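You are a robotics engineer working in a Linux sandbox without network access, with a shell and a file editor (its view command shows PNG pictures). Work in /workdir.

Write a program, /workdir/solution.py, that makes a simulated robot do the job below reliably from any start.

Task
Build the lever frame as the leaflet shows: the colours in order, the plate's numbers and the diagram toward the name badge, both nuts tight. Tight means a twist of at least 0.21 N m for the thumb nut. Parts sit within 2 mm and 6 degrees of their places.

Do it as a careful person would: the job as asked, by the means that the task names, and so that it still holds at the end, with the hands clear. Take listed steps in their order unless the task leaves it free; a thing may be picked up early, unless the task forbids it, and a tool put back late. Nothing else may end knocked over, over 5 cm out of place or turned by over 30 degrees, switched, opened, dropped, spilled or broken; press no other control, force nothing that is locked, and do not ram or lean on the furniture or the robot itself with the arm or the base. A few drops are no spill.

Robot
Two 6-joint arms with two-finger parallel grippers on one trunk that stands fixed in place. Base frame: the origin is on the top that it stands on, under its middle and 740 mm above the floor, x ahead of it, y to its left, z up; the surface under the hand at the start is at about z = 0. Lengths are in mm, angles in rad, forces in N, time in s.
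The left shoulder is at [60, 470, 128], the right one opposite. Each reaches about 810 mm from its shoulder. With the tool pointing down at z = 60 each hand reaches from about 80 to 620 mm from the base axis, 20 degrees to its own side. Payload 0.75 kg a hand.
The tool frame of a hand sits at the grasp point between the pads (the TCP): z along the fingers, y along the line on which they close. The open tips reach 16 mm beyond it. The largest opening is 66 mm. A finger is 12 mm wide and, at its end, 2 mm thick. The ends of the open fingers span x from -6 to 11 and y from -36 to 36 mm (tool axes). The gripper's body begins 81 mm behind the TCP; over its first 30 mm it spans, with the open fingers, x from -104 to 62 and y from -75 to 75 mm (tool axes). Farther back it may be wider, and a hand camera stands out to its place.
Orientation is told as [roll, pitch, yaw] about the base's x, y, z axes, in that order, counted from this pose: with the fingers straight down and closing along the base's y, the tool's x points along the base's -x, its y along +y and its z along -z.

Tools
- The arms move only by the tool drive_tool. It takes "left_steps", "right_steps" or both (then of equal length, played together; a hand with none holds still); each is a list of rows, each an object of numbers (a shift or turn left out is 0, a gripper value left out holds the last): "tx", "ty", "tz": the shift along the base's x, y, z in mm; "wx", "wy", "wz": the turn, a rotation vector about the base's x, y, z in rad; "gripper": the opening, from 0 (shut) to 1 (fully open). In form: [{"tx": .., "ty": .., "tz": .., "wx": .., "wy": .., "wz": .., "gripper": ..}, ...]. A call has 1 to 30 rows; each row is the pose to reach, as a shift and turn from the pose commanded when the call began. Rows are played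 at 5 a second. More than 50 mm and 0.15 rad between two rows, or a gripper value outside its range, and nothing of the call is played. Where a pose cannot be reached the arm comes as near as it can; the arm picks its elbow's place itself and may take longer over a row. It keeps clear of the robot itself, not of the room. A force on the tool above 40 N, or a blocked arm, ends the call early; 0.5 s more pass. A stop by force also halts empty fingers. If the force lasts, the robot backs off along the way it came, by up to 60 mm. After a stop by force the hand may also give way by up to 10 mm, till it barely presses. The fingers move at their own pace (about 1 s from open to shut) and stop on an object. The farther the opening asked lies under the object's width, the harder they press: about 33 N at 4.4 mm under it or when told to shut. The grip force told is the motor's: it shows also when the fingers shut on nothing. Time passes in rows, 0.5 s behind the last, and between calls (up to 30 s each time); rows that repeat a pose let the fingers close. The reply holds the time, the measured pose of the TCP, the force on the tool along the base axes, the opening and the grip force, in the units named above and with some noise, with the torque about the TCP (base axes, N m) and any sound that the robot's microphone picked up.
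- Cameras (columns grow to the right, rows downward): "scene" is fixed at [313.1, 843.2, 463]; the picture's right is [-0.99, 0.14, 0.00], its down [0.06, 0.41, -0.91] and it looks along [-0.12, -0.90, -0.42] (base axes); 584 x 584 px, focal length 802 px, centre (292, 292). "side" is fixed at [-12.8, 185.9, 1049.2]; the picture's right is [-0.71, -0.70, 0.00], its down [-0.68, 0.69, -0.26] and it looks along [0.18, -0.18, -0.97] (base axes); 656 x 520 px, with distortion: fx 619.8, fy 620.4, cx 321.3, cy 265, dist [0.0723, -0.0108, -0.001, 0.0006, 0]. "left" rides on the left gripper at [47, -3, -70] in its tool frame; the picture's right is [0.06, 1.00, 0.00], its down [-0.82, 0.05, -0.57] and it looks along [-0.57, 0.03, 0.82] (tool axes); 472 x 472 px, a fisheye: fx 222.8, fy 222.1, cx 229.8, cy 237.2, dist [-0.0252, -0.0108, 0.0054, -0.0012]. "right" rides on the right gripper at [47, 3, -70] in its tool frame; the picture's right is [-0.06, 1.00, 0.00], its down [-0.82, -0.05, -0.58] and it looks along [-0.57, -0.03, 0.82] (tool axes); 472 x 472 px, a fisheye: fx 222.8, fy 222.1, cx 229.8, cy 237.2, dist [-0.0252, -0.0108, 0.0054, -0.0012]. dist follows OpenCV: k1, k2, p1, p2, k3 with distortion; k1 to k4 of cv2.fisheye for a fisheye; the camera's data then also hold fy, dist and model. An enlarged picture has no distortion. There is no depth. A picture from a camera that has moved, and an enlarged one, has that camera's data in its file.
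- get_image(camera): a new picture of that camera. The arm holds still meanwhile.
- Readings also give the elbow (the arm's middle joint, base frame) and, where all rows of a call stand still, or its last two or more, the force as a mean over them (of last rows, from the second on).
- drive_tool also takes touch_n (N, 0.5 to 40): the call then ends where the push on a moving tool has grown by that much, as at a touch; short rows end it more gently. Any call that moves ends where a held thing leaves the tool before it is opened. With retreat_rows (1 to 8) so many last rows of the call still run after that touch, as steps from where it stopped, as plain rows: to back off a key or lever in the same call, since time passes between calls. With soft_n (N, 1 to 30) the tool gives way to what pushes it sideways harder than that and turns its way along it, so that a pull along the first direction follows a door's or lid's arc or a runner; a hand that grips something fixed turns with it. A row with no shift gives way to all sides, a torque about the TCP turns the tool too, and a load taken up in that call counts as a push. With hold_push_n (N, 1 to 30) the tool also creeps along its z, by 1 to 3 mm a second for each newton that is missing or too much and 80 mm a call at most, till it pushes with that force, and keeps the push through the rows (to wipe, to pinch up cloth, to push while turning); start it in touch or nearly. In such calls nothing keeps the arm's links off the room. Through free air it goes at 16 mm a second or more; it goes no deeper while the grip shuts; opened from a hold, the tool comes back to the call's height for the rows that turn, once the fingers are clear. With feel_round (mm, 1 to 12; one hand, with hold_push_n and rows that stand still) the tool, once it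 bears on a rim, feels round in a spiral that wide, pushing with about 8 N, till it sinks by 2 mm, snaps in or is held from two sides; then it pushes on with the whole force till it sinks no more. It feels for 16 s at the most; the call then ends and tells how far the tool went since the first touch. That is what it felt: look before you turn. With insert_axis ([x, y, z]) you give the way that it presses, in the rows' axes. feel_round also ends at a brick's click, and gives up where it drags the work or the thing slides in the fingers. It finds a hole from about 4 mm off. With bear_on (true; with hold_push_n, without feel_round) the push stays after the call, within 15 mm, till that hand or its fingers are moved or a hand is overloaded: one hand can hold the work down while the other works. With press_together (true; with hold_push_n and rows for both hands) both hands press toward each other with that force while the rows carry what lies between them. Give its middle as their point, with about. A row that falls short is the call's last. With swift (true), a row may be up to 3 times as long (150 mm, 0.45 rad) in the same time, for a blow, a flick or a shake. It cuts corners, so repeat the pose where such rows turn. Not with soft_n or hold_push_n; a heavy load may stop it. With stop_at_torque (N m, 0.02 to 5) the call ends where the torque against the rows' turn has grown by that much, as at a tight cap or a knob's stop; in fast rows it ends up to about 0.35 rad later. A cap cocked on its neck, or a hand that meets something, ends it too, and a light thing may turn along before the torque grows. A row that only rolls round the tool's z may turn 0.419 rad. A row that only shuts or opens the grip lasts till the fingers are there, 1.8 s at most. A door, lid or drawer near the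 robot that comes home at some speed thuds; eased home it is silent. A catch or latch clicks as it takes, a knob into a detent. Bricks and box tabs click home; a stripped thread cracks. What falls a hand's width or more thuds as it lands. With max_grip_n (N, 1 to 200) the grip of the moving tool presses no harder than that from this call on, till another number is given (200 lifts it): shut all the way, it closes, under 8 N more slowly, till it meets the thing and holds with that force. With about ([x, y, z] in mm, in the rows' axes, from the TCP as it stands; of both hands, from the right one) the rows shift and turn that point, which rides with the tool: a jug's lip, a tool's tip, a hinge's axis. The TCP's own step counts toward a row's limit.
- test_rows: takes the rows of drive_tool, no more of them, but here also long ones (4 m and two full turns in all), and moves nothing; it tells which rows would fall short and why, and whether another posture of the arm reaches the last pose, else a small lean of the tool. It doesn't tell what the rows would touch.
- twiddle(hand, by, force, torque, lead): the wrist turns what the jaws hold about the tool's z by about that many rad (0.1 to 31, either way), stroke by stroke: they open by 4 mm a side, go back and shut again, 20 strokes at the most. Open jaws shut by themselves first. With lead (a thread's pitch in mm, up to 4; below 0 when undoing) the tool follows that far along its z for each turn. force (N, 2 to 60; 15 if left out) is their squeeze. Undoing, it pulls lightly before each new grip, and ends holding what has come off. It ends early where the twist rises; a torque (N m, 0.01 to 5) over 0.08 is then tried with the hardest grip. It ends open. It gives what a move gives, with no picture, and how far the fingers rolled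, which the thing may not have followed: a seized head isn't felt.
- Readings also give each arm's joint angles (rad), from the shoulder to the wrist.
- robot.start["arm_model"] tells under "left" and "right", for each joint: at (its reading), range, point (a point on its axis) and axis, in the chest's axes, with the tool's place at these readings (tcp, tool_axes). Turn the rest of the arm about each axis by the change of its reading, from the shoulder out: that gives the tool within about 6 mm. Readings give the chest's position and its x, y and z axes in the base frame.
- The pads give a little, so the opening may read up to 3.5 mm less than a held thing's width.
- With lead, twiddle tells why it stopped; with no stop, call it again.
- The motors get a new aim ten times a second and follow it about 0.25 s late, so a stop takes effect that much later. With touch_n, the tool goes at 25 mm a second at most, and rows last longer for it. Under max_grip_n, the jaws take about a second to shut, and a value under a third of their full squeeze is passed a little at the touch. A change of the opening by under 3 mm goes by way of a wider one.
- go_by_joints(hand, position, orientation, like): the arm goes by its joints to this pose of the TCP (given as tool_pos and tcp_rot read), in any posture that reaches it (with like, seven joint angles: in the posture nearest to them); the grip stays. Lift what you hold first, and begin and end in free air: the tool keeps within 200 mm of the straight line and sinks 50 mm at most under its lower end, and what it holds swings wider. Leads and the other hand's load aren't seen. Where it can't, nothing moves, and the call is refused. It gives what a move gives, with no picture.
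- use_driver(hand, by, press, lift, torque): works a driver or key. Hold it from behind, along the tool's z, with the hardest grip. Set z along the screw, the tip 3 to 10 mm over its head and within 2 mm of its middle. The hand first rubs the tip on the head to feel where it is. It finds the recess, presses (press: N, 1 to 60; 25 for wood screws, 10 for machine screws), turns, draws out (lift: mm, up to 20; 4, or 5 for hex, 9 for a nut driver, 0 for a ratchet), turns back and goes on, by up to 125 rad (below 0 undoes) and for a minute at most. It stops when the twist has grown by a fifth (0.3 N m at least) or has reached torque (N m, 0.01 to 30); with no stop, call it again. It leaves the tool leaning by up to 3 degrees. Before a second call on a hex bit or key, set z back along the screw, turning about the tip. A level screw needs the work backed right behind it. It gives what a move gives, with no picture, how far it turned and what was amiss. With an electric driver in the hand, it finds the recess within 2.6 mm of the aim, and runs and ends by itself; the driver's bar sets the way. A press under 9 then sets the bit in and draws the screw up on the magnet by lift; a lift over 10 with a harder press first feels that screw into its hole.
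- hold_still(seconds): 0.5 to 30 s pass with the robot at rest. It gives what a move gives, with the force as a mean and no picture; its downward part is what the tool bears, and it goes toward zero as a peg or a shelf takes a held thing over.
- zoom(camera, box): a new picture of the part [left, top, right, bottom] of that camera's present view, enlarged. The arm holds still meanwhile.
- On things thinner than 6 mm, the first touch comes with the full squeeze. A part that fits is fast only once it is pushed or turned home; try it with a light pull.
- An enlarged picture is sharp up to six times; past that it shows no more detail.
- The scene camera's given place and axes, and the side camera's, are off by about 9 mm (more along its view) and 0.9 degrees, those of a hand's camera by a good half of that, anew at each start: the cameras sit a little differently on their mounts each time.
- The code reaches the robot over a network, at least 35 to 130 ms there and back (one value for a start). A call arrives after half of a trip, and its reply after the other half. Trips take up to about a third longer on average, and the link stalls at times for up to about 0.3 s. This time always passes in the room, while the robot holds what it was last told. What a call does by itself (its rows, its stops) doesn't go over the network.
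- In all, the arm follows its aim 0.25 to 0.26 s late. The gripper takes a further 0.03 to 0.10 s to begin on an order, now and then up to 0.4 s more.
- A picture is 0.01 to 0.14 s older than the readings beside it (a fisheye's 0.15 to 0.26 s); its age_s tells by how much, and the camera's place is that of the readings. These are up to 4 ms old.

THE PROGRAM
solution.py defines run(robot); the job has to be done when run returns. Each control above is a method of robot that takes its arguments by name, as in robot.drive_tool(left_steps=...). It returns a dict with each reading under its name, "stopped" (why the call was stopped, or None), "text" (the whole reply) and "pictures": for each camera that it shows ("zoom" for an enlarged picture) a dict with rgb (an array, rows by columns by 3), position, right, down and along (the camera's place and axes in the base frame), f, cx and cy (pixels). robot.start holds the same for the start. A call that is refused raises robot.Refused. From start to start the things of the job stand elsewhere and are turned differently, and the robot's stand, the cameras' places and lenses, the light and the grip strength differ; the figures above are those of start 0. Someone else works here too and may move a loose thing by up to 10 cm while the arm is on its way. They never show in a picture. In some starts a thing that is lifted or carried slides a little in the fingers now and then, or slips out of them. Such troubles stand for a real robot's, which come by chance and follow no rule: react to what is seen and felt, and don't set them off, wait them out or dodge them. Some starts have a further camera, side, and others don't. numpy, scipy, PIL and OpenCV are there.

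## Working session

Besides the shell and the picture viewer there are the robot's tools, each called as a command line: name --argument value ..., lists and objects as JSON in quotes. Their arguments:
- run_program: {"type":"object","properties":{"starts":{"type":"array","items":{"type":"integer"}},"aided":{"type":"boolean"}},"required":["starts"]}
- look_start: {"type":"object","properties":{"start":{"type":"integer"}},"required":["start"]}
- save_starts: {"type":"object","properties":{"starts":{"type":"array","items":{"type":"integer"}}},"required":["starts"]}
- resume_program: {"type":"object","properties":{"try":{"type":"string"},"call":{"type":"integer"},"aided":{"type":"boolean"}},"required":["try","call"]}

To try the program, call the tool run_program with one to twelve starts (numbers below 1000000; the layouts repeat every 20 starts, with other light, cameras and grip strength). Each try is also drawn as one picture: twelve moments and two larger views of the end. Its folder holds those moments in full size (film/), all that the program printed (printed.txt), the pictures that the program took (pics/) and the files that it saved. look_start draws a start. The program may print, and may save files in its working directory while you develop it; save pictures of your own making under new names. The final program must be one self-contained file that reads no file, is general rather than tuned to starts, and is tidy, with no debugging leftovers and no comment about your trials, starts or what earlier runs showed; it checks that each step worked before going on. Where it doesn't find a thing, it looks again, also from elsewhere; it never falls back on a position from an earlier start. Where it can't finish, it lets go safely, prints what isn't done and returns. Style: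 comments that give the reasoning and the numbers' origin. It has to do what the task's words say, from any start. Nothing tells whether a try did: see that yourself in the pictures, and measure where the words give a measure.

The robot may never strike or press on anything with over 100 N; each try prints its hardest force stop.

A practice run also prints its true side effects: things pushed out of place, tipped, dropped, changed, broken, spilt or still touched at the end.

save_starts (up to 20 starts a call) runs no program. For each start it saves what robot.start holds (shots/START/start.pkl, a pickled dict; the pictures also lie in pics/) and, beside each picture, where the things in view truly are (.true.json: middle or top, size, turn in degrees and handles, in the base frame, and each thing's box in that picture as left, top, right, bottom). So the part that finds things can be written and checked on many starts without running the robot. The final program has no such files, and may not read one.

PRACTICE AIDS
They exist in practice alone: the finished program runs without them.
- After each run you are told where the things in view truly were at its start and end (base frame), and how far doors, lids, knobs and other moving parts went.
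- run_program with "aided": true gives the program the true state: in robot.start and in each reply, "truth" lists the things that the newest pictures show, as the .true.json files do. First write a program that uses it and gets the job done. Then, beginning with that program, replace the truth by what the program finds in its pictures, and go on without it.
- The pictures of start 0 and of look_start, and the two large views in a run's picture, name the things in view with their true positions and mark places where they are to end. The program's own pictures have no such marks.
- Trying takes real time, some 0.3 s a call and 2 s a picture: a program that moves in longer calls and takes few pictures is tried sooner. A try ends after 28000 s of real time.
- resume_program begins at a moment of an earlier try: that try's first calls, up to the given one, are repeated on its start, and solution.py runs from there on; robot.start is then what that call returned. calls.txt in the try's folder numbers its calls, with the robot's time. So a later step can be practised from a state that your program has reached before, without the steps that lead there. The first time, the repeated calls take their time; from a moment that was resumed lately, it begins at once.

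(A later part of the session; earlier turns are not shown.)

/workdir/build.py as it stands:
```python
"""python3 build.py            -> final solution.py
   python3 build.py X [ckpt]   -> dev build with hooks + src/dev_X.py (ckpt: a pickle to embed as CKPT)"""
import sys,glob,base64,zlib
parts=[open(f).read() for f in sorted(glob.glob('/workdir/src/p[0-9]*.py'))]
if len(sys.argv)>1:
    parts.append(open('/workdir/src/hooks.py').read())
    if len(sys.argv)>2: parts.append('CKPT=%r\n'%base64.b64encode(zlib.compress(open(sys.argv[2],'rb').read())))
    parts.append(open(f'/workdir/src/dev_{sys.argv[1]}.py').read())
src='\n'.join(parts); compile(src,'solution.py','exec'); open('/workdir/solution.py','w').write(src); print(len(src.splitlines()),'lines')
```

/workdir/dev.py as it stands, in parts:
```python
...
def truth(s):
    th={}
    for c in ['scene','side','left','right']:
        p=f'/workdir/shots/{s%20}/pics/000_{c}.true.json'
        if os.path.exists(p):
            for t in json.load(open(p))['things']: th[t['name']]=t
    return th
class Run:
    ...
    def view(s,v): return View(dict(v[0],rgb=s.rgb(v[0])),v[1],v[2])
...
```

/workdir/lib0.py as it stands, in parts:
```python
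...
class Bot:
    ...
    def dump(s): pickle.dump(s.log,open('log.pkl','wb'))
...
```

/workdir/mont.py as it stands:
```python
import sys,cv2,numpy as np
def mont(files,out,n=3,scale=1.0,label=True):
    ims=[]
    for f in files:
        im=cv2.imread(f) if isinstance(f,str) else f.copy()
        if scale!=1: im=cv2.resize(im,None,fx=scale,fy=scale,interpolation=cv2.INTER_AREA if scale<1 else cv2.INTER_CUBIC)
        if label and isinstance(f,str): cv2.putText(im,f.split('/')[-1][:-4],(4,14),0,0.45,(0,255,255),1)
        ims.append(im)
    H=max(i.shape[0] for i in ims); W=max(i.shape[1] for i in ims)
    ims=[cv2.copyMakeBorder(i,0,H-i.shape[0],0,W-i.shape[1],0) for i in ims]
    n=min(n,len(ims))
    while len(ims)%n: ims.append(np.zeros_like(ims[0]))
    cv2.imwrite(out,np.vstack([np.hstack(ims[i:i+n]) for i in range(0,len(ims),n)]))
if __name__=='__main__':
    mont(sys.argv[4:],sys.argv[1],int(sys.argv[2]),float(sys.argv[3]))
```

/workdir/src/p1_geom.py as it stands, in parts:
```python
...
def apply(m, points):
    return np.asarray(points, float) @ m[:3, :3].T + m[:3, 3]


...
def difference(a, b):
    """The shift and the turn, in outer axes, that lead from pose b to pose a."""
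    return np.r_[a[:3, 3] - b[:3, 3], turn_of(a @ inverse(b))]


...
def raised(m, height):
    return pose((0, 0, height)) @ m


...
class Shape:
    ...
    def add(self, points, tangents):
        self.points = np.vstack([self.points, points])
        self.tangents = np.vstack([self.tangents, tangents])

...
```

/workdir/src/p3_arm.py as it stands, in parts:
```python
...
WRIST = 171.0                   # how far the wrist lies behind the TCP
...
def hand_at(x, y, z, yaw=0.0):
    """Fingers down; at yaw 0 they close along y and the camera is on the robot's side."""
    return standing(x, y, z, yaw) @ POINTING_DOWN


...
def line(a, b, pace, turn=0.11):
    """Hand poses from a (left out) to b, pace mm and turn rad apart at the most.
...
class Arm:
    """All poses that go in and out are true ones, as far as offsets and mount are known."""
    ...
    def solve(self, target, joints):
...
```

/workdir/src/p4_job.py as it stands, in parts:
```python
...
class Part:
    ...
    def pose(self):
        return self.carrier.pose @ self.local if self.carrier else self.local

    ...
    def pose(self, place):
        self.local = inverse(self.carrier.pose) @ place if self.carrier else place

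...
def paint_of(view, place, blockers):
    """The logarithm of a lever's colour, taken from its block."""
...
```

```bash
cd /workdir && python3 - <<'E'
from dev import *
import collections
for name in ['024_start18','024_start14','024_start2','024_start19']:
    r=Run(name)
    for n,nm,k,out in r.replies:
        extra=[l for l in out['text'].split('\n') if not l.startswith(('left_','right_','chest','time')) and l.strip()]
        if extra and 'mean' not in extra[0]: print(name,n,out['stopped'],extra, out['right_joint angles'])
print(out.keys())
r=Run('024_start18')
for n,nm,k,out in r.replies:
    if 475<n<490: print(n,out['right_joint angles'],out['right_tool_pos'],out['right_tcp_rot'],out['right_ft_force'],out['right_elbow'])
E
```

```text
024_start18 5 None ["left joints allow a turn about the tool's z of: [3.665, -2.443]"] [0.923, 0.374, 0.0, 1.1, 0.003, 1.688, 0.916]
024_start18 7 None ["right joints allow a turn about the tool's z of: [2.269, -3.665]"] [0.634, -0.237, 0.0, 1.852, 0.0, 1.543, 0.635]
024_start18 9 None ["left joints allow a turn about the tool's z of: [3.84, -2.094]"] [0.634, -0.239, 0.0, 1.852, -0.002, 1.541, 0.635]
024_start18 11 None ["left joints allow a turn about the tool's z of: [2.443, -3.491]"] [0.634, -0.239, 0.0, 1.854, -0.002, 1.541, 0.635]
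024_start18 13 None ["left joints allow a turn about the tool's z of: [4.014, -1.92]"] [0.634, -0.241, 0.0, 1.855, -0.002, 1.541, 0.635]
024_start18 15 None ["left joints allow a turn about the tool's z of: [5.061, -1.047]"] [0.634, -0.241, 0.0, 1.855, -0.002, 1.541, 0.635]
024_start18 17 None ["left joints allow a turn about the tool's z of: [3.665, -2.443]"] [0.634, -0.243, 0.0, 1.855, -0.002, 1.541, 0.635]
024_start18 18 None ["right joints allow a turn about the tool's z of: [1.92, -4.014]"] [0.984, 0.255, 0.0, 1.304, -0.003, 1.588, 0.981]
024_start18 20 None ["right joints allow a turn about the tool's z of: [3.491, -2.443]"] [1.107, 0.398, 0.0, 1.274, 0.009, 1.47, -0.463]
024_start18 22 None ["right joints allow a turn about the tool's z of: [1.92, -4.189]"] [1.134, 0.723, 0.0, 0.723, -0.007, 1.689, 1.133]
024_start18 24 None ["right joints allow a turn about the tool's z of: [1.047, -5.061]"] [1.23, 0.431, 0.0, 1.126, -0.005, 1.592, 2.011]
024_start18 26 None ["right joints allow a turn about the tool's z of: [2.269, -3.665]"] [0.632, -0.229, 0.0, 1.838, 0.003, 1.539, 0.637]
024_start18 28 None ["right joints allow a turn about the tool's z of: [2.094, -3.84]"] [0.785, -0.326, 0.0, 2.021, -0.002, 1.426, 0.799]
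024_start18 30 None ["left joints allow a turn about the tool's z of: [4.363, -1.571]"] [0.785, -0.328, 0.0, 2.023, -0.002, 1.426, 0.799]
024_start18 33 None ["right joints allow a turn about the tool's z of: [2.269, -3.665]"] [0.651, -0.244, 0.0, 1.847, -0.003, 1.522, 0.672]
024_start18 34 None ["left joints allow a turn about the tool's z of: [3.491, -2.443]"] [0.651, -0.243, 0.0, 1.845, -0.003, 1.522, 0.672]
024_start18 36 None ["left joints allow a turn about the tool's z of: [3.491, -2.443]"] [0.651, -0.243, 0.0, 1.843, -0.003, 1.524, 0.672]
024_start18 37 None ["left joints allow a turn about the tool's z of: [3.491, -2.443]"] [0.651, -0.243, 0.0, 1.843, -0.003, 1.524, 0.672]
024_start18 38 None ["left joints allow a turn about the tool's z of: [3.491, -2.443]"] [0.651, -0.243, 0.0, 1.841, -0.003, 1.524, 0.672]
024_start18 39 None ["left joints allow a turn about the tool's z of: [3.491, -2.443]"] [0.651, -0.243, 0.0, 1.841, -0.003, 1.524, 0.672]
024_start18 40 None ["left joints allow a turn about the tool's z of: [3.491, -2.443]"] [0.651, -0.243, 0.0, 1.841, -0.003, 1.524, 0.672]
024_start18 41 None ["left joints allow a turn about the tool's z of: [3.84, -2.094]"] [0.651, -0.243, 0.0, 1.84, -0.003, 1.524, 0.672]
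024_start18 42 None ["left joints allow a turn about the tool's z of: [3.84, -2.094]"] [0.651, -0.243, 0.0, 1.84, -0.003, 1.524, 0.672]
024_start18 45 None ["left joints allow a turn about the tool's z of: [3.84, -2.094]"] [0.651, -0.241, 0.0, 1.84, -0.003, 1.524, 0.672]
024_start18 46 None ["left joints allow a turn about the tool's z of: [3.84, -2.094]"] [0.651, -0.241, 0.0, 1.84, -0.003, 1.524, 0.672]
024_start18 47 None ["left joints allow a turn about the tool's z of: [3.84, -2.094]"] [0.651, -0.241, 0.0, 1.84, -0.003, 1.524, 0.672]
024_start18 48 None ["left joints allow a turn about the tool's z of: [3.84, -2.094]"] [0.651, -0.241, 0.0, 1.84, -0.003, 1.524, 0.672]
024_start18 49 None ["left joints allow a turn about the tool's z of: [3.84, -2.094]"] [0.651, -0.241, 0.0, 1.838, -0.003, 1.525, 0.672]
024_start18 52 None ["left joints allow a turn about the tool's z of: [3.84, -2.094]"] [0.651, -0.241, 0.0, 1.838, -0.003, 1.525, 0.672]
024_start18 53 None ["left joints allow a turn about the tool's z of: [3.84, -2.094]"] [0.651, -0.241, 0.0, 1.838, -0.003, 1.525, 0.672]
024_start18 56 None ["left joints allow a turn about the tool's z of: [3.491, -2.618]"] [0.651, -0.241, 0.0, 1.838, -0.003, 1.525, 0.672]
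024_start18 58 None ["left joints allow a turn about the tool's z of: [3.491, -2.618]"] [0.649, -0.241, 0.0, 1.838, -0.003, 1.525, 0.672]
024_start18 59 None ["left joints allow a turn about the tool's z of: [3.491, -2.618]"] [0.649, -0.241, 0.0, 1.838, -0.003, 1.525, 0.672]
024_start18 60 None ["left joints allow a turn about the tool's z of: [3.491, -2.443]"] [0.649, -0.241, 0.0, 1.838, -0.003, 1.525, 0.672]
024_start18 61 None ["left joints allow a turn about the tool's z of: [3.491, -2.443]"] [0.649, -0.241, 0.0, 1.838, -0.003, 1.525, 0.672]
024_start18 62 None ["left joints allow a turn about the tool's z of: [3.84, -2.094]"] [0.649, -0.239, 0.0, 1.838, -0.003, 1.525, 0.672]
024_start18 63 None ["left joints allow a turn about the tool's z of: [3.84, -2.094]"] [0.649, -0.239, 0.0, 1.838, -0.003, 1.525, 0.672]
024_start18 66 None ["left joints allow a turn about the tool's z of: [3.84, -2.094]"] [0.649, -0.239, 0.0, 1.838, -0.003, 1.525, 0.672]
024_start18 67 None ["left joints allow a turn about the tool's z of: [3.84, -2.094]"] [0.649, -0.239, 0.0, 1.838, -0.003, 1.525, 0.672]
024_start18 70 None ["left joints allow a turn about the tool's z of: [3.84, -2.094]"] [0.649, -0.239, 0.0, 1.838, -0.003, 1.525, 0.672]
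024_start18 71 None ["left joints allow a turn about the tool's z of: [3.84, -2.094]"] [0.649, -0.239, 0.0, 1.838, -0.003, 1.525, 0.672]
024_start18 74 None ["left joints allow a turn about the tool's z of: [3.665, -2.269]"] [0.649, -0.239, 0.0, 1.838, -0.003, 1.525, 0.672]
024_start18 76 None ["left joints allow a turn about the tool's z of: [3.665, -2.269]"] [0.649, -0.239, 0.0, 1.838, -0.003, 1.525, 0.672]
024_start18 77 None ["left joints allow a turn about the tool's z of: [3.665, -2.269]"] [0.649, -0.239, 0.0, 1.838, -0.003, 1.525, 0.672]
024_start18 78 None ["left joints allow a turn about the tool's z of: [3.665, -2.269]"] [0.649, -0.239, 0.0, 1.838, -0.003, 1.525, 0.672]
024_start18 79 None ["left joints allow a turn about the tool's z of: [3.665, -2.269]"] [0.649, -0.239, 0.0, 1.838, -0.003, 1.525, 0.672]
024_start18 80 None ["left joints allow a turn about the tool's z of: [3.665, -2.269]"] [0.649, -0.239, 0.0, 1.838, -0.003, 1.525, 0.672]
024_start18 81 None ["left joints allow a turn about the tool's z of: [3.665, -2.269]"] [0.649, -0.239, 0.0, 1.838, -0.003, 1.525, 0.672]
024_start18 82 None ["left joints allow a turn about the tool's z of: [4.014, -2.094]"] [0.649, -0.239, 0.0, 1.838, -0.003, 1.525, 0.67]
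024_start18 83 None ["left joints allow a turn about the tool's z of: [3.84, -2.094]"] [0.649, -0.239, 0.0, 1.838, -0.003, 1.525, 0.67]
024_start18 86 None ["left joints allow a turn about the tool's z of: [3.84, -2.094]"] [0.649, -0.239, 0.0, 1.838, -0.003, 1.525, 0.67]
024_start18 87 None ["left joints allow a turn about the tool's z of: [3.84, -2.094]"] [0.649, -0.239, 0.0, 1.838, -0.003, 1.525, 0.67]
024_start18 88 None ["left joints allow a turn about the tool's z of: [3.84, -2.094]"] [0.649, -0.239, 0.0, 1.838, -0.003, 1.525, 0.67]
024_start18 89 None ["left joints allow a turn about the tool's z of: [3.84, -2.094]"] [0.649, -0.239, 0.0, 1.838, -0.003, 1.525, 0.67]
024_start18 92 None ["left joints allow a turn about the tool's z of: [3.84, -2.094]"] [0.649, -0.239, 0.0, 1.838, -0.003, 1.525, 0.67]
024_start18 93 None ["left joints allow a turn about the tool's z of: [3.84, -2.094]"] [0.649, -0.239, 0.0, 1.838, -0.003, 1.525, 0.67]
024_start18 96 None ["left joints allow a turn about the tool's z of: [3.665, -2.269]"] [0.649, -0.239, 0.0, 1.838, -0.003, 1.525, 0.67]
024_start18 98 None ["left joints allow a turn about the tool's z of: [3.665, -2.269]"] [0.649, -0.239, 0.0, 1.838, -0.003, 1.525, 0.67]
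024_start18 99 None ["left joints allow a turn about the tool's z of: [3.665, -2.269]"] [0.649, -0.239, 0.0, 1.838, -0.003, 1.525, 0.67]
024_start18 100 None ["left joints allow a turn about the tool's z of: [3.665, -2.269]"] [0.649, -0.239, 0.0, 1.838, -0.003, 1.525, 0.67]
024_start18 101 None ["left joints allow a turn about the tool's z of: [3.665, -2.269]"] [0.649, -0.239, 0.0, 1.838, -0.003, 1.525, 0.67]
024_start18 102 None ["left joints allow a turn about the tool's z of: [3.665, -2.269]"] [0.649, -0.239, 0.0, 1.838, -0.003, 1.525, 0.67]
024_start18 103 None ["left joints allow a turn about the tool's z of: [3.665, -2.269]"] [0.649, -0.239, 0.0, 1.838, -0.003, 1.525, 0.67]
024_start18 104 None ["left joints allow a turn about the tool's z of: [3.665, -2.269]"] [0.649, -0.239, 0.0, 1.838, -0.003, 1.525, 0.67]
024_start18 105 None ["left joints allow a turn about the tool's z of: [4.014, -1.92]"] [0.649, -0.239, 0.0, 1.838, -0.003, 1.525, 0.67]
024_start18 106 None ["left joints allow a turn about the tool's z of: [4.014, -1.92]"] [0.649, -0.239, 0.0, 1.838, -0.003, 1.525, 0.67]
024_start18 109 None ["left joints allow a turn about the tool's z of: [4.014, -2.094]"] [0.649, -0.239, 0.0, 1.838, -0.003, 1.525, 0.67]
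024_start18 110 None ["left joints allow a turn about the tool's z of: [4.014, -2.094]"] [0.649, -0.239, 0.0, 1.838, -0.003, 1.525, 0.67]
024_start18 111 None ["left joints allow a turn about the tool's z of: [4.014, -2.094]"] [0.649, -0.239, 0.0, 1.838, -0.003, 1.525, 0.67]
024_start18 112 None ["left joints allow a turn about the tool's z of: [4.014, -1.92]"] [0.649, -0.239, 0.0, 1.838, -0.003, 1.525, 0.67]
024_start18 115 None ["left joints allow a turn about the tool's z of: [4.014, -1.92]"] [0.649, -0.239, 0.0, 1.838, -0.003, 1.525, 0.67]
024_start18 116 None ["left joints allow a turn about the tool's z of: [4.014, -1.92]"] [0.649, -0.239, 0.0, 1.838, -0.003, 1.525, 0.67]
024_start18 119 None ["left joints allow a turn about the tool's z of: [3.316, -2.618]"] [0.649, -0.239, 0.0, 1.838, -0.003, 1.525, 0.67]
024_start18 121 None ["left joints allow a turn about the tool's z of: [3.316, -2.618]"] [0.649, -0.239, 0.0, 1.838, -0.003, 1.525, 0.67]
024_start18 122 None ["left joints allow a turn about the tool's z of: [3.316, -2.618]"] [0.649, -0.239, 0.0, 1.838, -0.003, 1.525, 0.67]
024_start18 123 None ["left joints allow a turn about the tool's z of: [3.316, -2.618]"] [0.649, -0.239, 0.0, 1.838, -0.003, 1.525, 0.67]
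024_start18 124 None ["left joints allow a turn about the tool's z of: [3.316, -2.618]"] [0.649, -0.239, 0.0, 1.838, -0.003, 1.525, 0.67]
024_start18 125 None ["left joints allow a turn about the tool's z of: [4.014, -1.92]"] [0.649, -0.239, 0.0, 1.838, -0.003, 1.525, 0.67]
024_start18 126 None ["left joints allow a turn about the tool's z of: [4.014, -1.92]"] [0.649, -0.239, 0.0, 1.838, -0.003, 1.525, 0.67]
024_start18 129 None ["left joints allow a turn about the tool's z of: [4.014, -1.92]"] [0.649, -0.239, 0.0, 1.838, -0.003, 1.525, 0.67]
024_start18 130 None ["left joints allow a turn about the tool's z of: [4.014, -1.92]"] [0.649, -0.239, 0.0, 1.838, -0.003, 1.525, 0.67]
024_start18 133 None ["left joints allow a turn about the tool's z of: [4.014, -1.92]"] [0.649, -0.239, 0.0, 1.838, -0.003, 1.525, 0.67]
024_start18 134 None ["left joints allow a turn about the tool's z of: [4.014, -1.92]"] [0.649, -0.239, 0.0, 1.838, -0.003, 1.525, 0.67]
024_start18 137 None ["left joints allow a turn about the tool's z of: [3.84, -2.094]"] [0.649, -0.239, 0.0, 1.838, -0.003, 1.525, 0.67]
024_start18 139 None ["left joints allow a turn about the tool's z of: [3.84, -2.094]"] [0.649, -0.239, 0.0, 1.838, -0.003, 1.525, 0.67]
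024_start18 140 None ["left joints allow a turn about the tool's z of: [3.84, -2.094]"] [0.649, -0.239, 0.0, 1.838, -0.003, 1.525, 0.67]
024_start18 141 None ["left joints allow a turn about the tool's z of: [3.84, -2.094]"] [0.649, -0.239, 0.0, 1.838, -0.003, 1.525, 0.67]
024_start18 142 None ["left joints allow a turn about the tool's z of: [3.84, -2.094]"] [0.649, -0.239, 0.0, 1.838, -0.003, 1.525, 0.67]
024_start18 143 None ["left joints allow a turn about the tool's z of: [3.84, -2.094]"] [0.649, -0.239, 0.0, 1.838, -0.003, 1.525, 0.67]
024_start18 144 None ["left joints allow a turn about the tool's z of: [3.84, -2.094]"] [0.649, -0.239, 0.0, 1.838, -0.003, 1.525, 0.67]
024_start18 145 None ["left joints allow a turn about the tool's z of: [3.84, -2.094]"] [0.649, -0.239, 0.0, 1.838, -0.003, 1.525, 0.67]
024_start18 146 None ["left joints allow a turn about the tool's z of: [4.014, -1.92]"] [0.649, -0.239, 0.0, 1.838, -0.003, 1.525, 0.67]
024_start18 147 None ["left joints allow a turn about the tool's z of: [4.014, -1.92]"] [0.649, -0.239, 0.0, 1.838, -0.003, 1.525, 0.67]
024_start18 150 None ["left joints allow a turn about the tool's z of: [4.014, -1.92]"] [0.649, -0.239, 0.0, 1.838, -0.003, 1.525, 0.67]
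024_start18 151 None ["left joints allow a turn about the tool's z of: [4.014, -1.92]"] [0.649, -0.239, 0.0, 1.838, -0.003, 1.525, 0.67]
024_start18 152 None ["left joints allow a turn about the tool's z of: [4.014, -1.92]"] [0.649, -0.239, 0.0, 1.838, -0.003, 1.525, 0.67]
024_start18 155 None ["left joints allow a turn about the tool's z of: [4.014, -1.92]"] [0.649, -0.239, 0.0, 1.838, -0.003, 1.525, 0.67]
024_start18 156 None ["left joints allow a turn about the tool's z of: [4.014, -1.92]"] [0.649, -0.239, 0.0, 1.838, -0.003, 1.525, 0.67]
024_start18 160 None ["left joints allow a turn about the tool's z of: [3.665, -2.443]"] [0.649, -0.239, 0.0, 1.838, -0.003, 1.525, 0.67]
024_start18 161 None ["right joints allow a turn about the tool's z of: [1.92, -4.189]"] [1.121, 0.023, 0.0, 2.061, -0.009, 1.025, 1.138]
024_start18 163 None ["right joints allow a turn about the tool's z of: [1.92, -4.189]"] [1.115, 0.094, 0.0, 2.11, -0.002, 0.915, 1.138]
024_start18 164 None ["right joints allow a turn about the tool's z of: [1.92, -4.189]"] [1.114, 0.099, 0.0, 2.108, -0.002, 0.911, 1.138]
024_start18 165 None ["right joints allow a turn about the tool's z of: [1.92, -4.189]"] [1.117, 0.101, 0.0, 2.1, -0.002, 0.913, 1.14]
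024_start18 166 None ["right joints allow a turn about the tool's z of: [1.92, -4.189]"] [1.117, 0.101, 0.0, 2.1, -0.003, 0.911, 1.141]
024_start18 167 None ["right joints allow a turn about the tool's z of: [1.92, -4.189]"] [1.121, 0.07, 0.0, 2.079, -0.003, 0.958, 1.143]
024_start18 168 None ["right joints allow a turn about the tool's z of: [1.92, -4.189]"] [1.117, 0.049, 0.0, 2.044, -0.002, 1.023, 1.14]
024_start18 169 None ["right joints allow a turn about the tool's z of: [3.142, -2.793]"] [1.37, 0.559, 0.0, 1.276, 0.009, 1.288, -0.188]
024_start18 171 None ["right joints allow a turn about the tool's z of: [3.142, -2.793]"] [1.363, 0.586, 0.0, 1.326, 0.01, 1.203, -0.197]
024_start18 172 None ["right joints allow a turn about the tool's z of: [3.142, -2.793]"] [1.368, 0.593, 0.0, 1.321, 0.007, 1.203, -0.192]
024_start18 173 None ["right joints allow a turn about the tool's z of: [3.142, -2.793]"] [1.368, 0.599, 0.0, 1.326, 0.009, 1.192, -0.192]
< truncated lines 111-1248 >
....92, -4.014]"] [1.084, -0.077, 0.0, 2.201, -0.089, 1.009, 0.993]
024_start2 218 None ["right joints allow a turn about the tool's z of: [1.92, -4.014]"] [1.082, -0.005, 0.0, 2.239, -0.091, 0.899, 1.0]
024_start2 219 None ["right joints allow a turn about the tool's z of: [1.92, -4.014]"] [1.08, 0.0, 0.0, 2.239, -0.093, 0.899, 1.005]
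024_start2 220 None ["right joints allow a turn about the tool's z of: [1.92, -4.014]"] [1.08, 0.005, 0.0, 2.238, -0.093, 0.899, 1.005]
024_start2 221 None ["right joints allow a turn about the tool's z of: [1.92, -4.014]"] [1.073, -0.031, 0.0, 2.218, -0.087, 0.955, 1.0]
024_start2 222 None ["right joints allow a turn about the tool's z of: [1.92, -4.014]"] [1.08, -0.059, 0.0, 2.185, -0.093, 1.019, 1.005]
024_start2 223 None ["right joints allow a turn about the tool's z of: [3.84, -2.269]"] [1.114, 0.38, 0.0, 1.34, -0.098, 1.396, -0.798]
024_start2 224 None ["right joints allow a turn about the tool's z of: [3.84, -2.269]"] [1.121, 0.389, 0.0, 1.368, -0.103, 1.365, -0.794]
024_start2 227 None ["right joints allow a turn about the tool's z of: [3.84, -2.094]"] [1.098, 0.368, 0.0, 1.461, -0.094, 1.295, -0.813]
024_start2 228 None ["right joints allow a turn about the tool's z of: [3.84, -2.094]"] [1.094, 0.368, 0.0, 1.461, -0.087, 1.293, -0.819]
024_start2 229 None ["right joints allow a turn about the tool's z of: [3.84, -2.094]"] [1.094, 0.372, 0.0, 1.457, -0.087, 1.293, -0.819]
024_start2 230 None ["right joints allow a turn about the tool's z of: [3.84, -2.094]"] [1.094, 0.387, 0.0, 1.475, -0.089, 1.269, -0.813]
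024_start2 232 None ["right joints allow a turn about the tool's z of: [3.84, -2.094]"] [1.098, 0.435, 0.0, 1.56, -0.094, 1.129, -0.806]
024_start2 233 None ["right joints allow a turn about the tool's z of: [3.84, -2.094]"] [1.098, 0.442, 0.0, 1.56, -0.094, 1.131, -0.812]
024_start2 234 None ["right joints allow a turn about the tool's z of: [3.84, -2.094]"] [1.098, 0.391, 0.0, 1.482, -0.094, 1.26, -0.815]
024_start2 238 None ["right joints allow a turn about the tool's z of: [4.014, -1.92]"] [0.574, -0.134, 0.0, 2.339, -0.091, 0.932, -1.08]
024_start2 240 None ["right joints allow a turn about the tool's z of: [4.014, -1.92]"] [0.572, -0.077, 0.0, 2.377, -0.087, 0.834, -1.084]
024_start2 241 None ["right joints allow a turn about the tool's z of: [4.014, -1.92]"] [0.567, -0.072, 0.0, 2.377, -0.082, 0.833, -1.091]
024_start2 242 None ["right joints allow a turn about the tool's z of: [4.014, -1.92]"] [0.567, -0.07, 0.0, 2.375, -0.082, 0.833, -1.098]
024_start2 243 None ["right joints allow a turn about the tool's z of: [4.014, -1.92]"] [0.567, -0.07, 0.0, 2.374, -0.082, 0.831, -1.098]
024_start2 244 None ["right joints allow a turn about the tool's z of: [4.014, -1.92]"] [0.567, -0.108, 0.0, 2.347, -0.082, 0.901, -1.101]
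024_start2 245 None ["right joints allow a turn about the tool's z of: [4.014, -1.92]"] [0.569, -0.143, 0.0, 2.321, -0.084, 0.96, -1.093]
024_start2 246 None ["right joints allow a turn about the tool's z of: [3.665, -2.269]"] [1.178, 0.56, 0.0, 0.946, -0.091, 1.623, -0.728]
024_start2 249 None ["right joints allow a turn about the tool's z of: [3.665, -2.269]"] [1.178, 0.548, 0.0, 1.002, -0.084, 1.578, -0.731]
024_start2 252 None ["right joints allow a turn about the tool's z of: [3.665, -2.269]"] [1.178, 0.534, 0.0, 1.03, -0.084, 1.557, -0.737]
024_start2 253 None ["right joints allow a turn about the tool's z of: [3.665, -2.269]"] [1.18, 0.532, 0.0, 1.033, -0.084, 1.557, -0.737]
024_start2 254 None ["right joints allow a turn about the tool's z of: [3.665, -2.269]"] [1.18, 0.534, 0.0, 1.098, -0.08, 1.496, -0.738]
024_start2 257 None ["right joints allow a turn about the tool's z of: [3.665, -2.269]"] [1.18, 0.548, 0.0, 1.23, -0.082, 1.344, -0.738]
024_start2 260 None ["right joints allow a turn about the tool's z of: [3.665, -2.269]"] [1.18, 0.557, 0.0, 1.229, -0.084, 1.337, -0.74]
024_start2 261 None ["right joints allow a turn about the tool's z of: [3.665, -2.269]"] [1.185, 0.557, 0.0, 1.229, -0.084, 1.333, -0.737]
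024_start2 262 None ["right joints allow a turn about the tool's z of: [3.665, -2.269]"] [1.182, 0.565, 0.0, 1.216, -0.079, 1.349, -0.731]
024_start2 263 None ["right joints allow a turn about the tool's z of: [3.665, -2.269]"] [1.182, 0.553, 0.0, 1.229, -0.084, 1.339, -0.73]
024_start2 264 None ["right joints allow a turn about the tool's z of: [3.665, -2.269]"] [1.182, 0.562, 0.0, 1.22, -0.084, 1.34, -0.73]
024_start2 265 None ["right joints allow a turn about the tool's z of: [3.665, -2.269]"] [1.185, 0.562, 0.0, 1.22, -0.086, 1.342, -0.724]
024_start2 266 None ["right joints allow a turn about the tool's z of: [3.665, -2.269]"] [1.185, 0.557, 0.0, 1.223, -0.086, 1.339, -0.73]
024_start2 267 None ["right joints allow a turn about the tool's z of: [3.665, -2.269]"] [1.182, 0.559, 0.0, 1.222, -0.08, 1.342, -0.735]
024_start2 268 None ["right joints allow a turn about the tool's z of: [3.665, -2.269]"] [1.182, 0.571, 0.0, 1.237, -0.084, 1.314, -0.733]
024_start2 271 None ["right joints allow a turn about the tool's z of: [3.665, -2.269]"] [1.182, 0.578, 0.0, 1.251, -0.084, 1.293, -0.733]
024_start2 274 None ["right joints allow a turn about the tool's z of: [3.665, -2.269]"] [1.178, 0.579, 0.0, 1.265, -0.079, 1.272, -0.737]
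024_start2 275 None ["right joints allow a turn about the tool's z of: [3.665, -2.269]"] [1.178, 0.529, 0.0, 1.028, -0.079, 1.559, -0.733]
024_start2 278 None ["right joints allow a turn about the tool's z of: [3.665, -2.269]"] [1.178, 0.557, 0.0, 0.855, -0.079, 1.703, -0.733]
024_start2 283 None ["right joints allow a turn about the tool's z of: [3.665, -2.269]"] [1.183, 0.553, 0.0, 1.208, -0.089, 1.367, -0.738]
024_start2 285 None ["right joints allow a turn about the tool's z of: [3.665, -2.269]"] [1.185, 0.581, 0.0, 1.246, -0.091, 1.3, -0.731]
024_start2 286 None ["right joints allow a turn about the tool's z of: [3.665, -2.269]"] [1.187, 0.581, 0.0, 1.248, -0.093, 1.299, -0.73]
024_start2 287 None ["right joints allow a turn about the tool's z of: [3.665, -2.269]"] [1.187, 0.572, 0.0, 1.22, -0.094, 1.342, -0.728]
024_start2 288 None ["right joints allow a turn about the tool's z of: [3.665, -2.269]"] [1.187, 0.557, 0.0, 1.18, -0.094, 1.391, -0.726]
024_start2 289 None ["right joints allow a turn about the tool's z of: [3.665, -2.269]"] [1.185, 0.548, 0.0, 1.061, -0.094, 1.522, -0.73]
024_start2 294 None ["right joints allow a turn about the tool's z of: [3.665, -2.269]"] [1.185, 0.564, 0.0, 0.904, -0.094, 1.665, -0.728]
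024_start19 5 None ["left joints allow a turn about the tool's z of: [3.665, -2.443]"] [1.051, 0.208, 0.0, 1.34, -0.002, 1.607, 1.044]
024_start19 7 None ["right joints allow a turn about the tool's z of: [2.269, -3.665]"] [0.634, -0.241, 0.0, 1.848, 0.005, 1.539, 0.637]
024_start19 9 None ["left joints allow a turn about the tool's z of: [3.84, -2.094]"] [0.634, -0.243, 0.0, 1.85, 0.005, 1.539, 0.637]
024_start19 11 None ["left joints allow a turn about the tool's z of: [2.443, -3.491]"] [0.634, -0.243, 0.0, 1.852, 0.007, 1.539, 0.637]
024_start19 13 None ["left joints allow a turn about the tool's z of: [4.014, -1.92]"] [0.634, -0.244, 0.0, 1.854, 0.007, 1.541, 0.637]
024_start19 15 None ["left joints allow a turn about the tool's z of: [4.887, -1.047]"] [0.634, -0.244, 0.0, 1.854, 0.007, 1.541, 0.637]
024_start19 17 None ["left joints allow a turn about the tool's z of: [3.665, -2.443]"] [0.634, -0.246, 0.0, 1.854, 0.007, 1.541, 0.637]
024_start19 18 None ["right joints allow a turn about the tool's z of: [1.92, -4.014]"] [0.983, 0.257, 0.0, 1.299, 0.003, 1.593, 0.979]
024_start19 20 None ["right joints allow a turn about the tool's z of: [3.491, -2.443]"] [1.107, 0.4, 0.0, 1.276, 0.002, 1.473, -0.461]
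024_start19 22 None ["right joints allow a turn about the tool's z of: [1.92, -4.189]"] [1.134, 0.723, 0.0, 0.723, -0.003, 1.686, 1.126]
024_start19 24 None ["right joints allow a turn about the tool's z of: [1.047, -5.061]"] [1.23, 0.426, 0.0, 1.131, -0.002, 1.58, 2.014]
024_start19 26 None ["right joints allow a turn about the tool's z of: [2.269, -3.665]"] [0.635, -0.241, 0.0, 1.845, 0.003, 1.543, 0.637]
024_start19 28 None ["right joints allow a turn about the tool's z of: [2.094, -3.84]"] [0.78, -0.323, 0.0, 2.019, -0.077, 1.482, 0.801]
024_start19 30 None ["left joints allow a turn about the tool's z of: [4.363, -1.571]"] [0.78, -0.325, 0.0, 2.021, -0.079, 1.48, 0.801]
024_start19 33 None ["right joints allow a turn about the tool's z of: [2.269, -3.665]"] [0.648, -0.239, 0.0, 1.847, -0.079, 1.571, 0.675]
024_start19 34 None ["left joints allow a turn about the tool's z of: [3.491, -2.443]"] [0.648, -0.237, 0.0, 1.845, -0.079, 1.571, 0.674]
024_start19 36 None ["left joints allow a turn about the tool's z of: [3.665, -2.443]"] [0.648, -0.237, 0.0, 1.843, -0.079, 1.571, 0.674]
024_start19 37 None ["left joints allow a turn about the tool's z of: [3.665, -2.443]"] [0.648, -0.237, 0.0, 1.843, -0.079, 1.571, 0.674]
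024_start19 38 None ["left joints allow a turn about the tool's z of: [3.665, -2.443]"] [0.648, -0.237, 0.0, 1.843, -0.079, 1.571, 0.674]
024_start19 39 None ["left joints allow a turn about the tool's z of: [3.665, -2.443]"] [0.648, -0.237, 0.0, 1.843, -0.079, 1.571, 0.674]
024_start19 40 None ["left joints allow a turn about the tool's z of: [3.491, -2.443]"] [0.648, -0.237, 0.0, 1.841, -0.079, 1.571, 0.674]
024_start19 41 None ["left joints allow a turn about the tool's z of: [3.665, -2.443]"] [0.648, -0.237, 0.0, 1.841, -0.079, 1.571, 0.674]
024_start19 42 None ["left joints allow a turn about the tool's z of: [3.84, -2.094]"] [0.646, -0.237, 0.0, 1.841, -0.079, 1.573, 0.674]
024_start19 43 None ["left joints allow a turn about the tool's z of: [3.84, -2.094]"] [0.646, -0.237, 0.0, 1.841, -0.079, 1.573, 0.674]
024_start19 46 None ["left joints allow a turn about the tool's z of: [3.84, -2.094]"] [0.646, -0.237, 0.0, 1.841, -0.079, 1.573, 0.674]
024_start19 47 None ["left joints allow a turn about the tool's z of: [3.84, -2.094]"] [0.646, -0.237, 0.0, 1.841, -0.079, 1.573, 0.674]
024_start19 48 None ["left joints allow a turn about the tool's z of: [3.84, -2.094]"] [0.646, -0.236, 0.0, 1.84, -0.077, 1.573, 0.674]
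024_start19 51 None ["left joints allow a turn about the tool's z of: [3.84, -2.094]"] [0.646, -0.236, 0.0, 1.84, -0.077, 1.573, 0.674]
024_start19 52 None ["left joints allow a turn about the tool's z of: [3.84, -2.094]"] [0.646, -0.236, 0.0, 1.84, -0.077, 1.573, 0.674]
024_start19 55 None ["left joints allow a turn about the tool's z of: [3.665, -2.443]"] [0.646, -0.236, 0.0, 1.84, -0.077, 1.573, 0.674]
024_start19 57 None ["left joints allow a turn about the tool's z of: [3.665, -2.443]"] [0.646, -0.236, 0.0, 1.84, -0.077, 1.573, 0.674]
024_start19 58 None ["left joints allow a turn about the tool's z of: [3.665, -2.443]"] [0.646, -0.236, 0.0, 1.84, -0.077, 1.573, 0.674]
024_start19 59 None ["left joints allow a turn about the tool's z of: [3.665, -2.443]"] [0.646, -0.236, 0.0, 1.84, -0.077, 1.573, 0.674]
024_start19 60 None ["left joints allow a turn about the tool's z of: [3.665, -2.443]"] [0.646, -0.236, 0.0, 1.84, -0.077, 1.573, 0.674]
024_start19 61 None ["left joints allow a turn about the tool's z of: [3.665, -2.443]"] [0.646, -0.236, 0.0, 1.84, -0.077, 1.573, 0.674]
024_start19 62 None ["left joints allow a turn about the tool's z of: [3.665, -2.443]"] [0.646, -0.236, 0.0, 1.84, -0.077, 1.573, 0.674]
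024_start19 63 None ["left joints allow a turn about the tool's z of: [3.84, -2.094]"] [0.644, -0.236, 0.0, 1.84, -0.077, 1.573, 0.674]
024_start19 64 None ["left joints allow a turn about the tool's z of: [3.84, -2.094]"] [0.644, -0.236, 0.0, 1.84, -0.077, 1.573, 0.674]
024_start19 66 None ["left joints allow a turn about the tool's z of: [3.84, -2.094]"] [0.644, -0.236, 0.0, 1.84, -0.077, 1.573, 0.674]
024_start19 71 None ["left joints allow a turn about the tool's z of: [3.84, -2.094]"] [0.644, -0.236, 0.0, 1.84, -0.077, 1.573, 0.674]
024_start19 72 None ["left joints allow a turn about the tool's z of: [3.84, -2.094]"] [0.644, -0.236, 0.0, 1.84, -0.077, 1.573, 0.674]
024_start19 74 None ["left joints allow a turn about the tool's z of: [3.84, -2.094]"] [0.644, -0.236, 0.0, 1.84, -0.077, 1.573, 0.674]
024_start19 79 None ["left joints allow a turn about the tool's z of: [3.84, -2.094]"] [0.644, -0.236, 0.0, 1.84, -0.077, 1.573, 0.674]
024_start19 80 None ["left joints allow a turn about the tool's z of: [3.84, -2.094]"] [0.644, -0.236, 0.0, 1.84, -0.077, 1.573, 0.674]
024_start19 82 None ["left joints allow a turn about the tool's z of: [3.84, -2.094]"] [0.644, -0.236, 0.0, 1.84, -0.077, 1.573, 0.674]
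dict_keys(['stopped', 'text', 'time', 'left_tool_pos', 'left_tcp_rot', 'left_ft_force', 'left_mean force', 'left_ft_torque', 'left_finger_gap', 'left_grasp_force', 'left_joint angles', 'left_elbow', 'right_tool_pos', 'right_tcp_rot', 'right_ft_force', 'right_mean force', 'right_ft_torque', 'right_finger_gap', 'right_grasp_force', 'right_joint angles', 'right_elbow', 'chest position', 'chest axes'])
476 [0.499, -0.466, 0.0, 2.63, -0.009, 0.963, 0.707] [209.6, -390.1, 55.0] [0.004, -0.016, -0.202] [1.7, 1.6, -0.5] [-11.8, -509.4, 421.8]
478 [0.499, -0.421, 0.0, 2.667, -0.007, 0.88, 0.798] [208.8, -390.2, 38.8] [0.007, -0.016, -0.293] [-0.1, 0.3, 1.8] [-1.2, -502.7, 426.3]
479 [0.503, -0.312, 0.0, 2.628, -0.005, 0.908, 0.785] [208.4, -389.4, 29.4] [-0.061, 0.054, -0.283] [-1.8, -0.5, -1.2] [29.3, -485.4, 433.1]
480 [0.497, -0.387, 0.0, 2.676, -0.007, 0.841, 0.803] [210.1, -389.9, 31.2] [0.004, -0.012, -0.302] [2.2, 1.2, 0.6] [9.6, -496.7, 426.4]
481 [0.504, -0.323, 0.0, 2.655, -0.007, 0.852, 0.805] [209.7, -388.5, 25.0] [-0.033, 0.024, -0.297] [-2.1, -1.8, -0.8] [24.8, -488.4, 429.4]
482 [0.504, -0.356, 0.0, 2.672, -0.007, 0.834, 0.806] [209.1, -389.0, 26.8] [-0.011, 0.002, -0.297] [2.6, 2.0, -0.4] [17.0, -495.5, 428.9]
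483 [0.504, -0.358, 0.0, 2.674, -0.007, 0.834, 0.806] [209.0, -389.1, 26.7] [-0.011, 0.002, -0.297] [1.7, 0.7, -0.3] [17.0, -495.5, 428.9]
484 [0.504, -0.358, 0.0, 2.674, -0.007, 0.834, 0.806] [208.9, -389.2, 26.6] [-0.011, 0.002, -0.297] [2.1, 1.3, 0.1] [17.0, -495.5, 428.9]
485 [0.504, -0.358, 0.0, 2.674, -0.007, 0.834, 0.806] [208.7, -389.2, 26.5] [-0.011, 0.002, -0.297] [1.4, 1.1, -0.9] [17.0, -495.5, 428.9]
486 [0.504, -0.358, 0.0, 2.674, -0.007, 0.834, 0.806] [208.7, -389.3, 26.5] [-0.011, 0.002, -0.297] [1.7, 0.7, -1.2] [17.0, -495.5, 428.9]
487 [0.503, -0.361, 0.0, 2.676, -0.005, 0.831, 0.805] [209.0, -389.1, 26.6] [-0.005, -0.002, -0.296] [2.1, 0.8, 0.1] [14.8, -492.0, 429.0]
488 [0.501, -0.386, 0.0, 2.621, -0.005, 0.922, 0.799] [214.1, -386.5, 43.5] [-0.014, 0.007, -0.297] [0.1, -0.1, -2.7] [10.9, -499.2, 426.3]
489 [0.513, -0.447, 0.0, 2.613, -0.003, 0.984, 0.799] [208.9, -386.9, 56.3] [-0.009, 0.004, -0.284] [0.8, 0.8, -2.4] [-6.9, -507.2, 424.7]
```

```bash
cd /workdir
cat > src/dev_b.py <<'E'
def experiment(robot):
    arm = Arm(robot, 'right')
    def test(name, target):
        out = robot.test_rows(right_steps=[dict(zip(("tx", "ty", "tz", "wx", "wy", "wz"), difference(a, arm.aim).tolist())) for a in (raised(target, 120), target)])
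        j = arm.home
        for s in line(arm.home_tool, target, 100, .3): j = arm.solve(s, j)
        print(name, 'elbow %.2f wrist %.0f' % (j[2], np.linalg.norm(apply(target, (0, 0, -WRIST)) - arm.points[1])), out['text'][:150].replace('\n', ' | '))
    for yaw in (-60, -16, 30, 75, 120):
        for x in (205, 185, 160):
            test(f'yaw {yaw} x {x}', hand_at(x, -392, 24, np.radians(yaw)))
    for lean in (0.15, 0.3):
        test(f'lean {lean}', pose((190, -392, 24), (-0.5 * lean, lean, 0)) @ hand_at(0, 0, 0))
    for y in (-100, 0, 60):
        for yaw in (0, 90):
            test(f'column y {y} yaw {yaw}', hand_at(110, y, 24, np.radians(yaw)))
    print(arm.points, arm.axes)
E
python3 build.py b
```

```text
1440 lines
```

run_program --starts '[18]'

```text
start 18: the program ran to its end; ended at 4 s after 25 calls; force stops 0; side effects: none; picture: runs/025_start18/film.png
truly, at the start (base frame, mm): lever frame base middle [290.0, 57.0, 36.0], turned -98.0 degrees; yellow signal lever middle [313.0, 328.0, 67.0], turned -92.0 degrees; red signal lever middle [228.0, 386.0, 67.0], turned -92.0 degrees; blue signal lever middle [311.0, 272.0, 67.0], turned -92.0 degrees; black signal lever middle [227.0, 330.0, 67.0], turned -92.0 degrees; brown signal lever middle [314.0, 384.0, 67.0], turned -92.0 degrees; white signal lever middle [225.0, 274.0, 67.0], turned -92.0 degrees; slotted plate middle [284.0, -287.0, 21.0], turned -91.0 degrees; spacer pillar middle [206.0, -171.0, 23.0], turned -91.0 degrees; spacer pillar middle [205.0, -221.0, 23.0], turned -91.0 degrees; track diagram middle [374.0, -289.0, 60.0], turned -91.0 degrees; thumb nut middle [206.0, -326.0, 13.0], turned 89.0 degrees; thumb nut middle [204.0, -391.0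, 13.0], turned 89.0 degrees; lever frame leaflet middle [505.0, 44.0, 133.0], turned -91.0 degrees; fittings board middle [288.0, -287.0, 10.0], turned -91.0 degrees; lever board middle [270.0, 329.0, 7.0], turned -92.0 degrees
truly, at the end (base frame, mm): lever frame base middle [290.0, 57.0, 36.0], turned -98.0 degrees; yellow signal lever middle [313.0, 328.0, 67.0], turned -92.0 degrees; red signal lever middle [228.0, 386.0, 67.0], turned -92.0 degrees; blue signal lever middle [311.0, 272.0, 67.0], turned -92.0 degrees; black signal lever middle [227.0, 330.0, 67.0], turned -92.0 degrees; brown signal lever middle [314.0, 384.0, 67.0], turned -92.0 degrees; white signal lever middle [225.0, 274.0, 67.0], turned -92.0 degrees; slotted plate middle [284.0, -287.0, 21.0], turned -91.0 degrees; spacer pillar middle [206.0, -171.0, 23.0], turned -91.0 degrees; spacer pillar middle [205.0, -221.0, 23.0], turned -91.0 degrees; track diagram middle [374.0, -289.0, 60.0], turned -91.0 degrees; thumb nut middle [206.0, -326.0, 13.0], turned 89.0 degrees; thumb nut middle [204.0, -391.0, 13.0], turned 89.0 degrees; lever frame leaflet middle [505.0, 44.0, 133.0], turned -91.0 degrees; fittings board middle [288.0, -287.0, 10.0], turned -91.0 degrees; lever board middle [270.0, 329.0, 7.0], turned -92.0 degrees
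 short: row 2 (row 2: the arm would meet the robot's body; short by 64.0 mm and 0.0 rad; no clear posture reaches the last pose f
yaw -16 x 160 elbow 2.81 wrist 143 right hand would fall short: row 2 (row 2: the arm would meet the robot's body; short by 70.0 mm and 0.0 rad; no clear posture reaches the last pose f
yaw 30 x 205 elbow 2.70 wrist 178 every row is in reach
yaw 30 x 185 elbow 2.75 wrist 162 every row is in reach
yaw 30 x 160 elbow 2.81 wrist 143 right hand would fall short: row 2 (row 2: the arm would meet the robot's body; short by 49.0 mm and 0.0 rad; no clear posture reaches the last pose f
yaw 75 x 205 elbow 2.70 wrist 178 right hand would fall short: row 2 (row 2: the arm would meet the robot's body; short by 27.0 mm and 0.0 rad; no clear posture reaches the last pose f
yaw 75 x 185 elbow 2.75 wrist 162 right hand would fall short: row 2 (row 2: the arm would meet the robot's body; short by 63.0 mm and 0.0 rad; no clear posture reaches the last pose f
yaw 75 x 160 elbow 2.81 wrist 143 right hand would fall short: row 2 (row 2: the arm would meet the robot's body; short by 70.0 mm and 0.0 rad; no clear posture reaches the last pose f
yaw 120 x 205 elbow 2.70 wrist 178 right hand would fall short: row 2 (row 2: the arm would meet the robot's body; short by 38.0 mm and 0.0 rad; no clear posture reaches the last pose f
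yaw 120 x 185 elbow 2.75 wrist 162 right hand would fall short: row 2 (row 2: the arm would meet the robot's body; short by 67.0 mm and 0.0 rad; no clear posture reaches the last pose f
yaw 120 x 160 elbow 2.81 wrist 143 right hand would fall short: row 2 (row 2: the arm would meet the robot's body; short by 67.0 mm and 0.0 rad; no clear posture reaches the last pose f
lean 0.15 elbow 2.64 wrist 191 every row is in reach
lean 0.3 elbow 2.55 wrist 215 every row is in reach
column y -100 yaw 0 elbow 1.96 wrist 379 every row is in reach
column y -100 yaw 90 elbow 1.96 wrist 379 every row is in reach
column y 0 yaw 0 elbow 1.50 wrist 477 every row is in reach
column y 0 yaw 90 elbow 1.50 wrist 477 every row is in reach
column y 60 yaw 0 elbow 1.13 wrist 537 every row is in reach
column y 60 yaw 90 elbow 1.13 wrist 537 every row is in reach
[[  60.1 -470.    80.2]
 [  60.1 -470.   128.2]
 [ 159.5 -338.6  385.9]
 [ 279.5 -179.9  405.6]
 [ 339.5 -100.5  415.4]
 [ 338.4 -101.8  310.7]] [[ 0.    0.    1.  ]
 [-0.8   0.6   0.  ]
 [-0.8   0.6   0.  ]
 [ 0.6   0.79  0.1 ]
 [-0.8   0.6   0.  ]
 [-0.01 -0.01 -1.  ]]
calls 25 time 1.1 real 11
```

```bash
cd /workdir && head -6 runs/025_start18/printed.txt | cut -c1-130
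```

```text
yaw -60 x 205 elbow 2.70 wrist 178 right hand would fall short: row 2 (row 2: the arm would meet the robot's body; short by 38.0 m
yaw -60 x 185 elbow 2.75 wrist 162 right hand would fall short: row 2 (row 2: the arm would meet the robot's body; short by 70.0 m
yaw -60 x 160 elbow 2.81 wrist 143 right hand would fall short: row 2 (row 2: the arm would meet the robot's body; short by 70.0 m
yaw -16 x 205 elbow 2.70 wrist 178 right hand would fall short: row 2 (row 2: the arm would meet the robot's body; short by 14.0 m
yaw -16 x 185 elbow 2.75 wrist 162 right hand would fall short: row 2 (row 2: the arm would meet the robot's body; short by 64.0 m
yaw -16 x 160 elbow 2.81 wrist 143 right hand would fall short: row 2 (row 2: the arm would meet the robot's body; short by 70.0 m
```

```bash
cd /workdir && cat > t_paint.py <<'E'
from dev import *
import collections
rows=collections.defaultdict(list)
for d in sorted(glob.glob('runs/0[012]*/log.pkl')):
    name=d.split('/')[1]
    if int(name[:3])<10: continue
    try: r=Run(name)
    except Exception as e: continue
    tr=truth(r.start); white=None; done=set()
    for f in r.fits:
        if f['shape']!='LEVER' or f['support']<0.68 or len(f['views'])!=1 or f['pose'][2,3]>12: continue
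        lens=f['views'][0][0]
        if lens['call'] not in r.file: continue
        t=min((t for t in tr.values() if 'signal' in t['name']),key=lambda t:np.linalg.norm(t['centre'][:2]-f['pose'][:2,3]))
        if np.linalg.norm(t['centre'][:2]-f['pose'][:2,3])>12 or (t['name'],lens['cam']) in done: continue
        done.add((t['name'],lens['cam']))
        v=r.view(f['views'][0])
        if lens['cam']!='zoom':
            px=v.image.reshape(-1,3); g=px.sum(1); lo,hi=np.percentile(g,[70,92]); white=np.median(px[(g>lo)&(g<hi)],0)
        if white is None: continue
        c=np.exp(paint_of(v,f['pose'],f['blockers']))-10
        rows[t['name'].split()[0],lens['cam']=='zoom'].append(c/white)
for k in sorted(rows):
    a=np.array(rows[k]); l=np.log(a+0.06); print(k,len(a),np.round(np.median(a,0),2),'sd bright %.2f'%l.mean(1).std(),'sd chroma',np.round((l-l.mean(1,keepdims=True)).std(0),2))
pickle.dump(dict(rows),open('/tmp/paints.pkl','wb'))
E
python3 t_paint.py
```

```text
('black', False) 9 [0.31 0.3  0.31] sd bright 0.08 sd chroma [0.04 0.01 0.05]
('black', True) 5 [0.3  0.29 0.28] sd bright 0.16 sd chroma [0.03 0.02 0.05]
('blue', False) 9 [0.36 0.43 0.59] sd bright 0.06 sd chroma [0.05 0.02 0.05]
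('blue', True) 7 [0.34 0.55 1.02] sd bright 0.13 sd chroma [0.06 0.01 0.05]
('brown', False) 9 [0.56 0.39 0.29] sd bright 0.06 sd chroma [0.02 0.01 0.03]
('brown', True) 5 [0.66 0.46 0.32] sd bright 0.14 sd chroma [0.01 0.01 0.02]
('red', False) 9 [0.8  0.28 0.24] sd bright 0.04 sd chroma [0.03 0.02 0.03]
('red', True) 6 [0.91 0.29 0.27] sd bright 0.16 sd chroma [0.03 0.04 0.03]
('white', False) 9 [1.12 1.15 1.21] sd bright 0.05 sd chroma [0.01 0.   0.01]
('white', True) 5 [1.26 1.41 1.5 ] sd bright 0.32 sd chroma [0.04 0.01 0.03]
('yellow', False) 9 [0.91 0.76 0.24] sd bright 0.04 sd chroma [0.02 0.02 0.03]
('yellow', True) 7 [1.08 0.91 0.19] sd bright 0.21 sd chroma [0.05 0.04 0.09]
```

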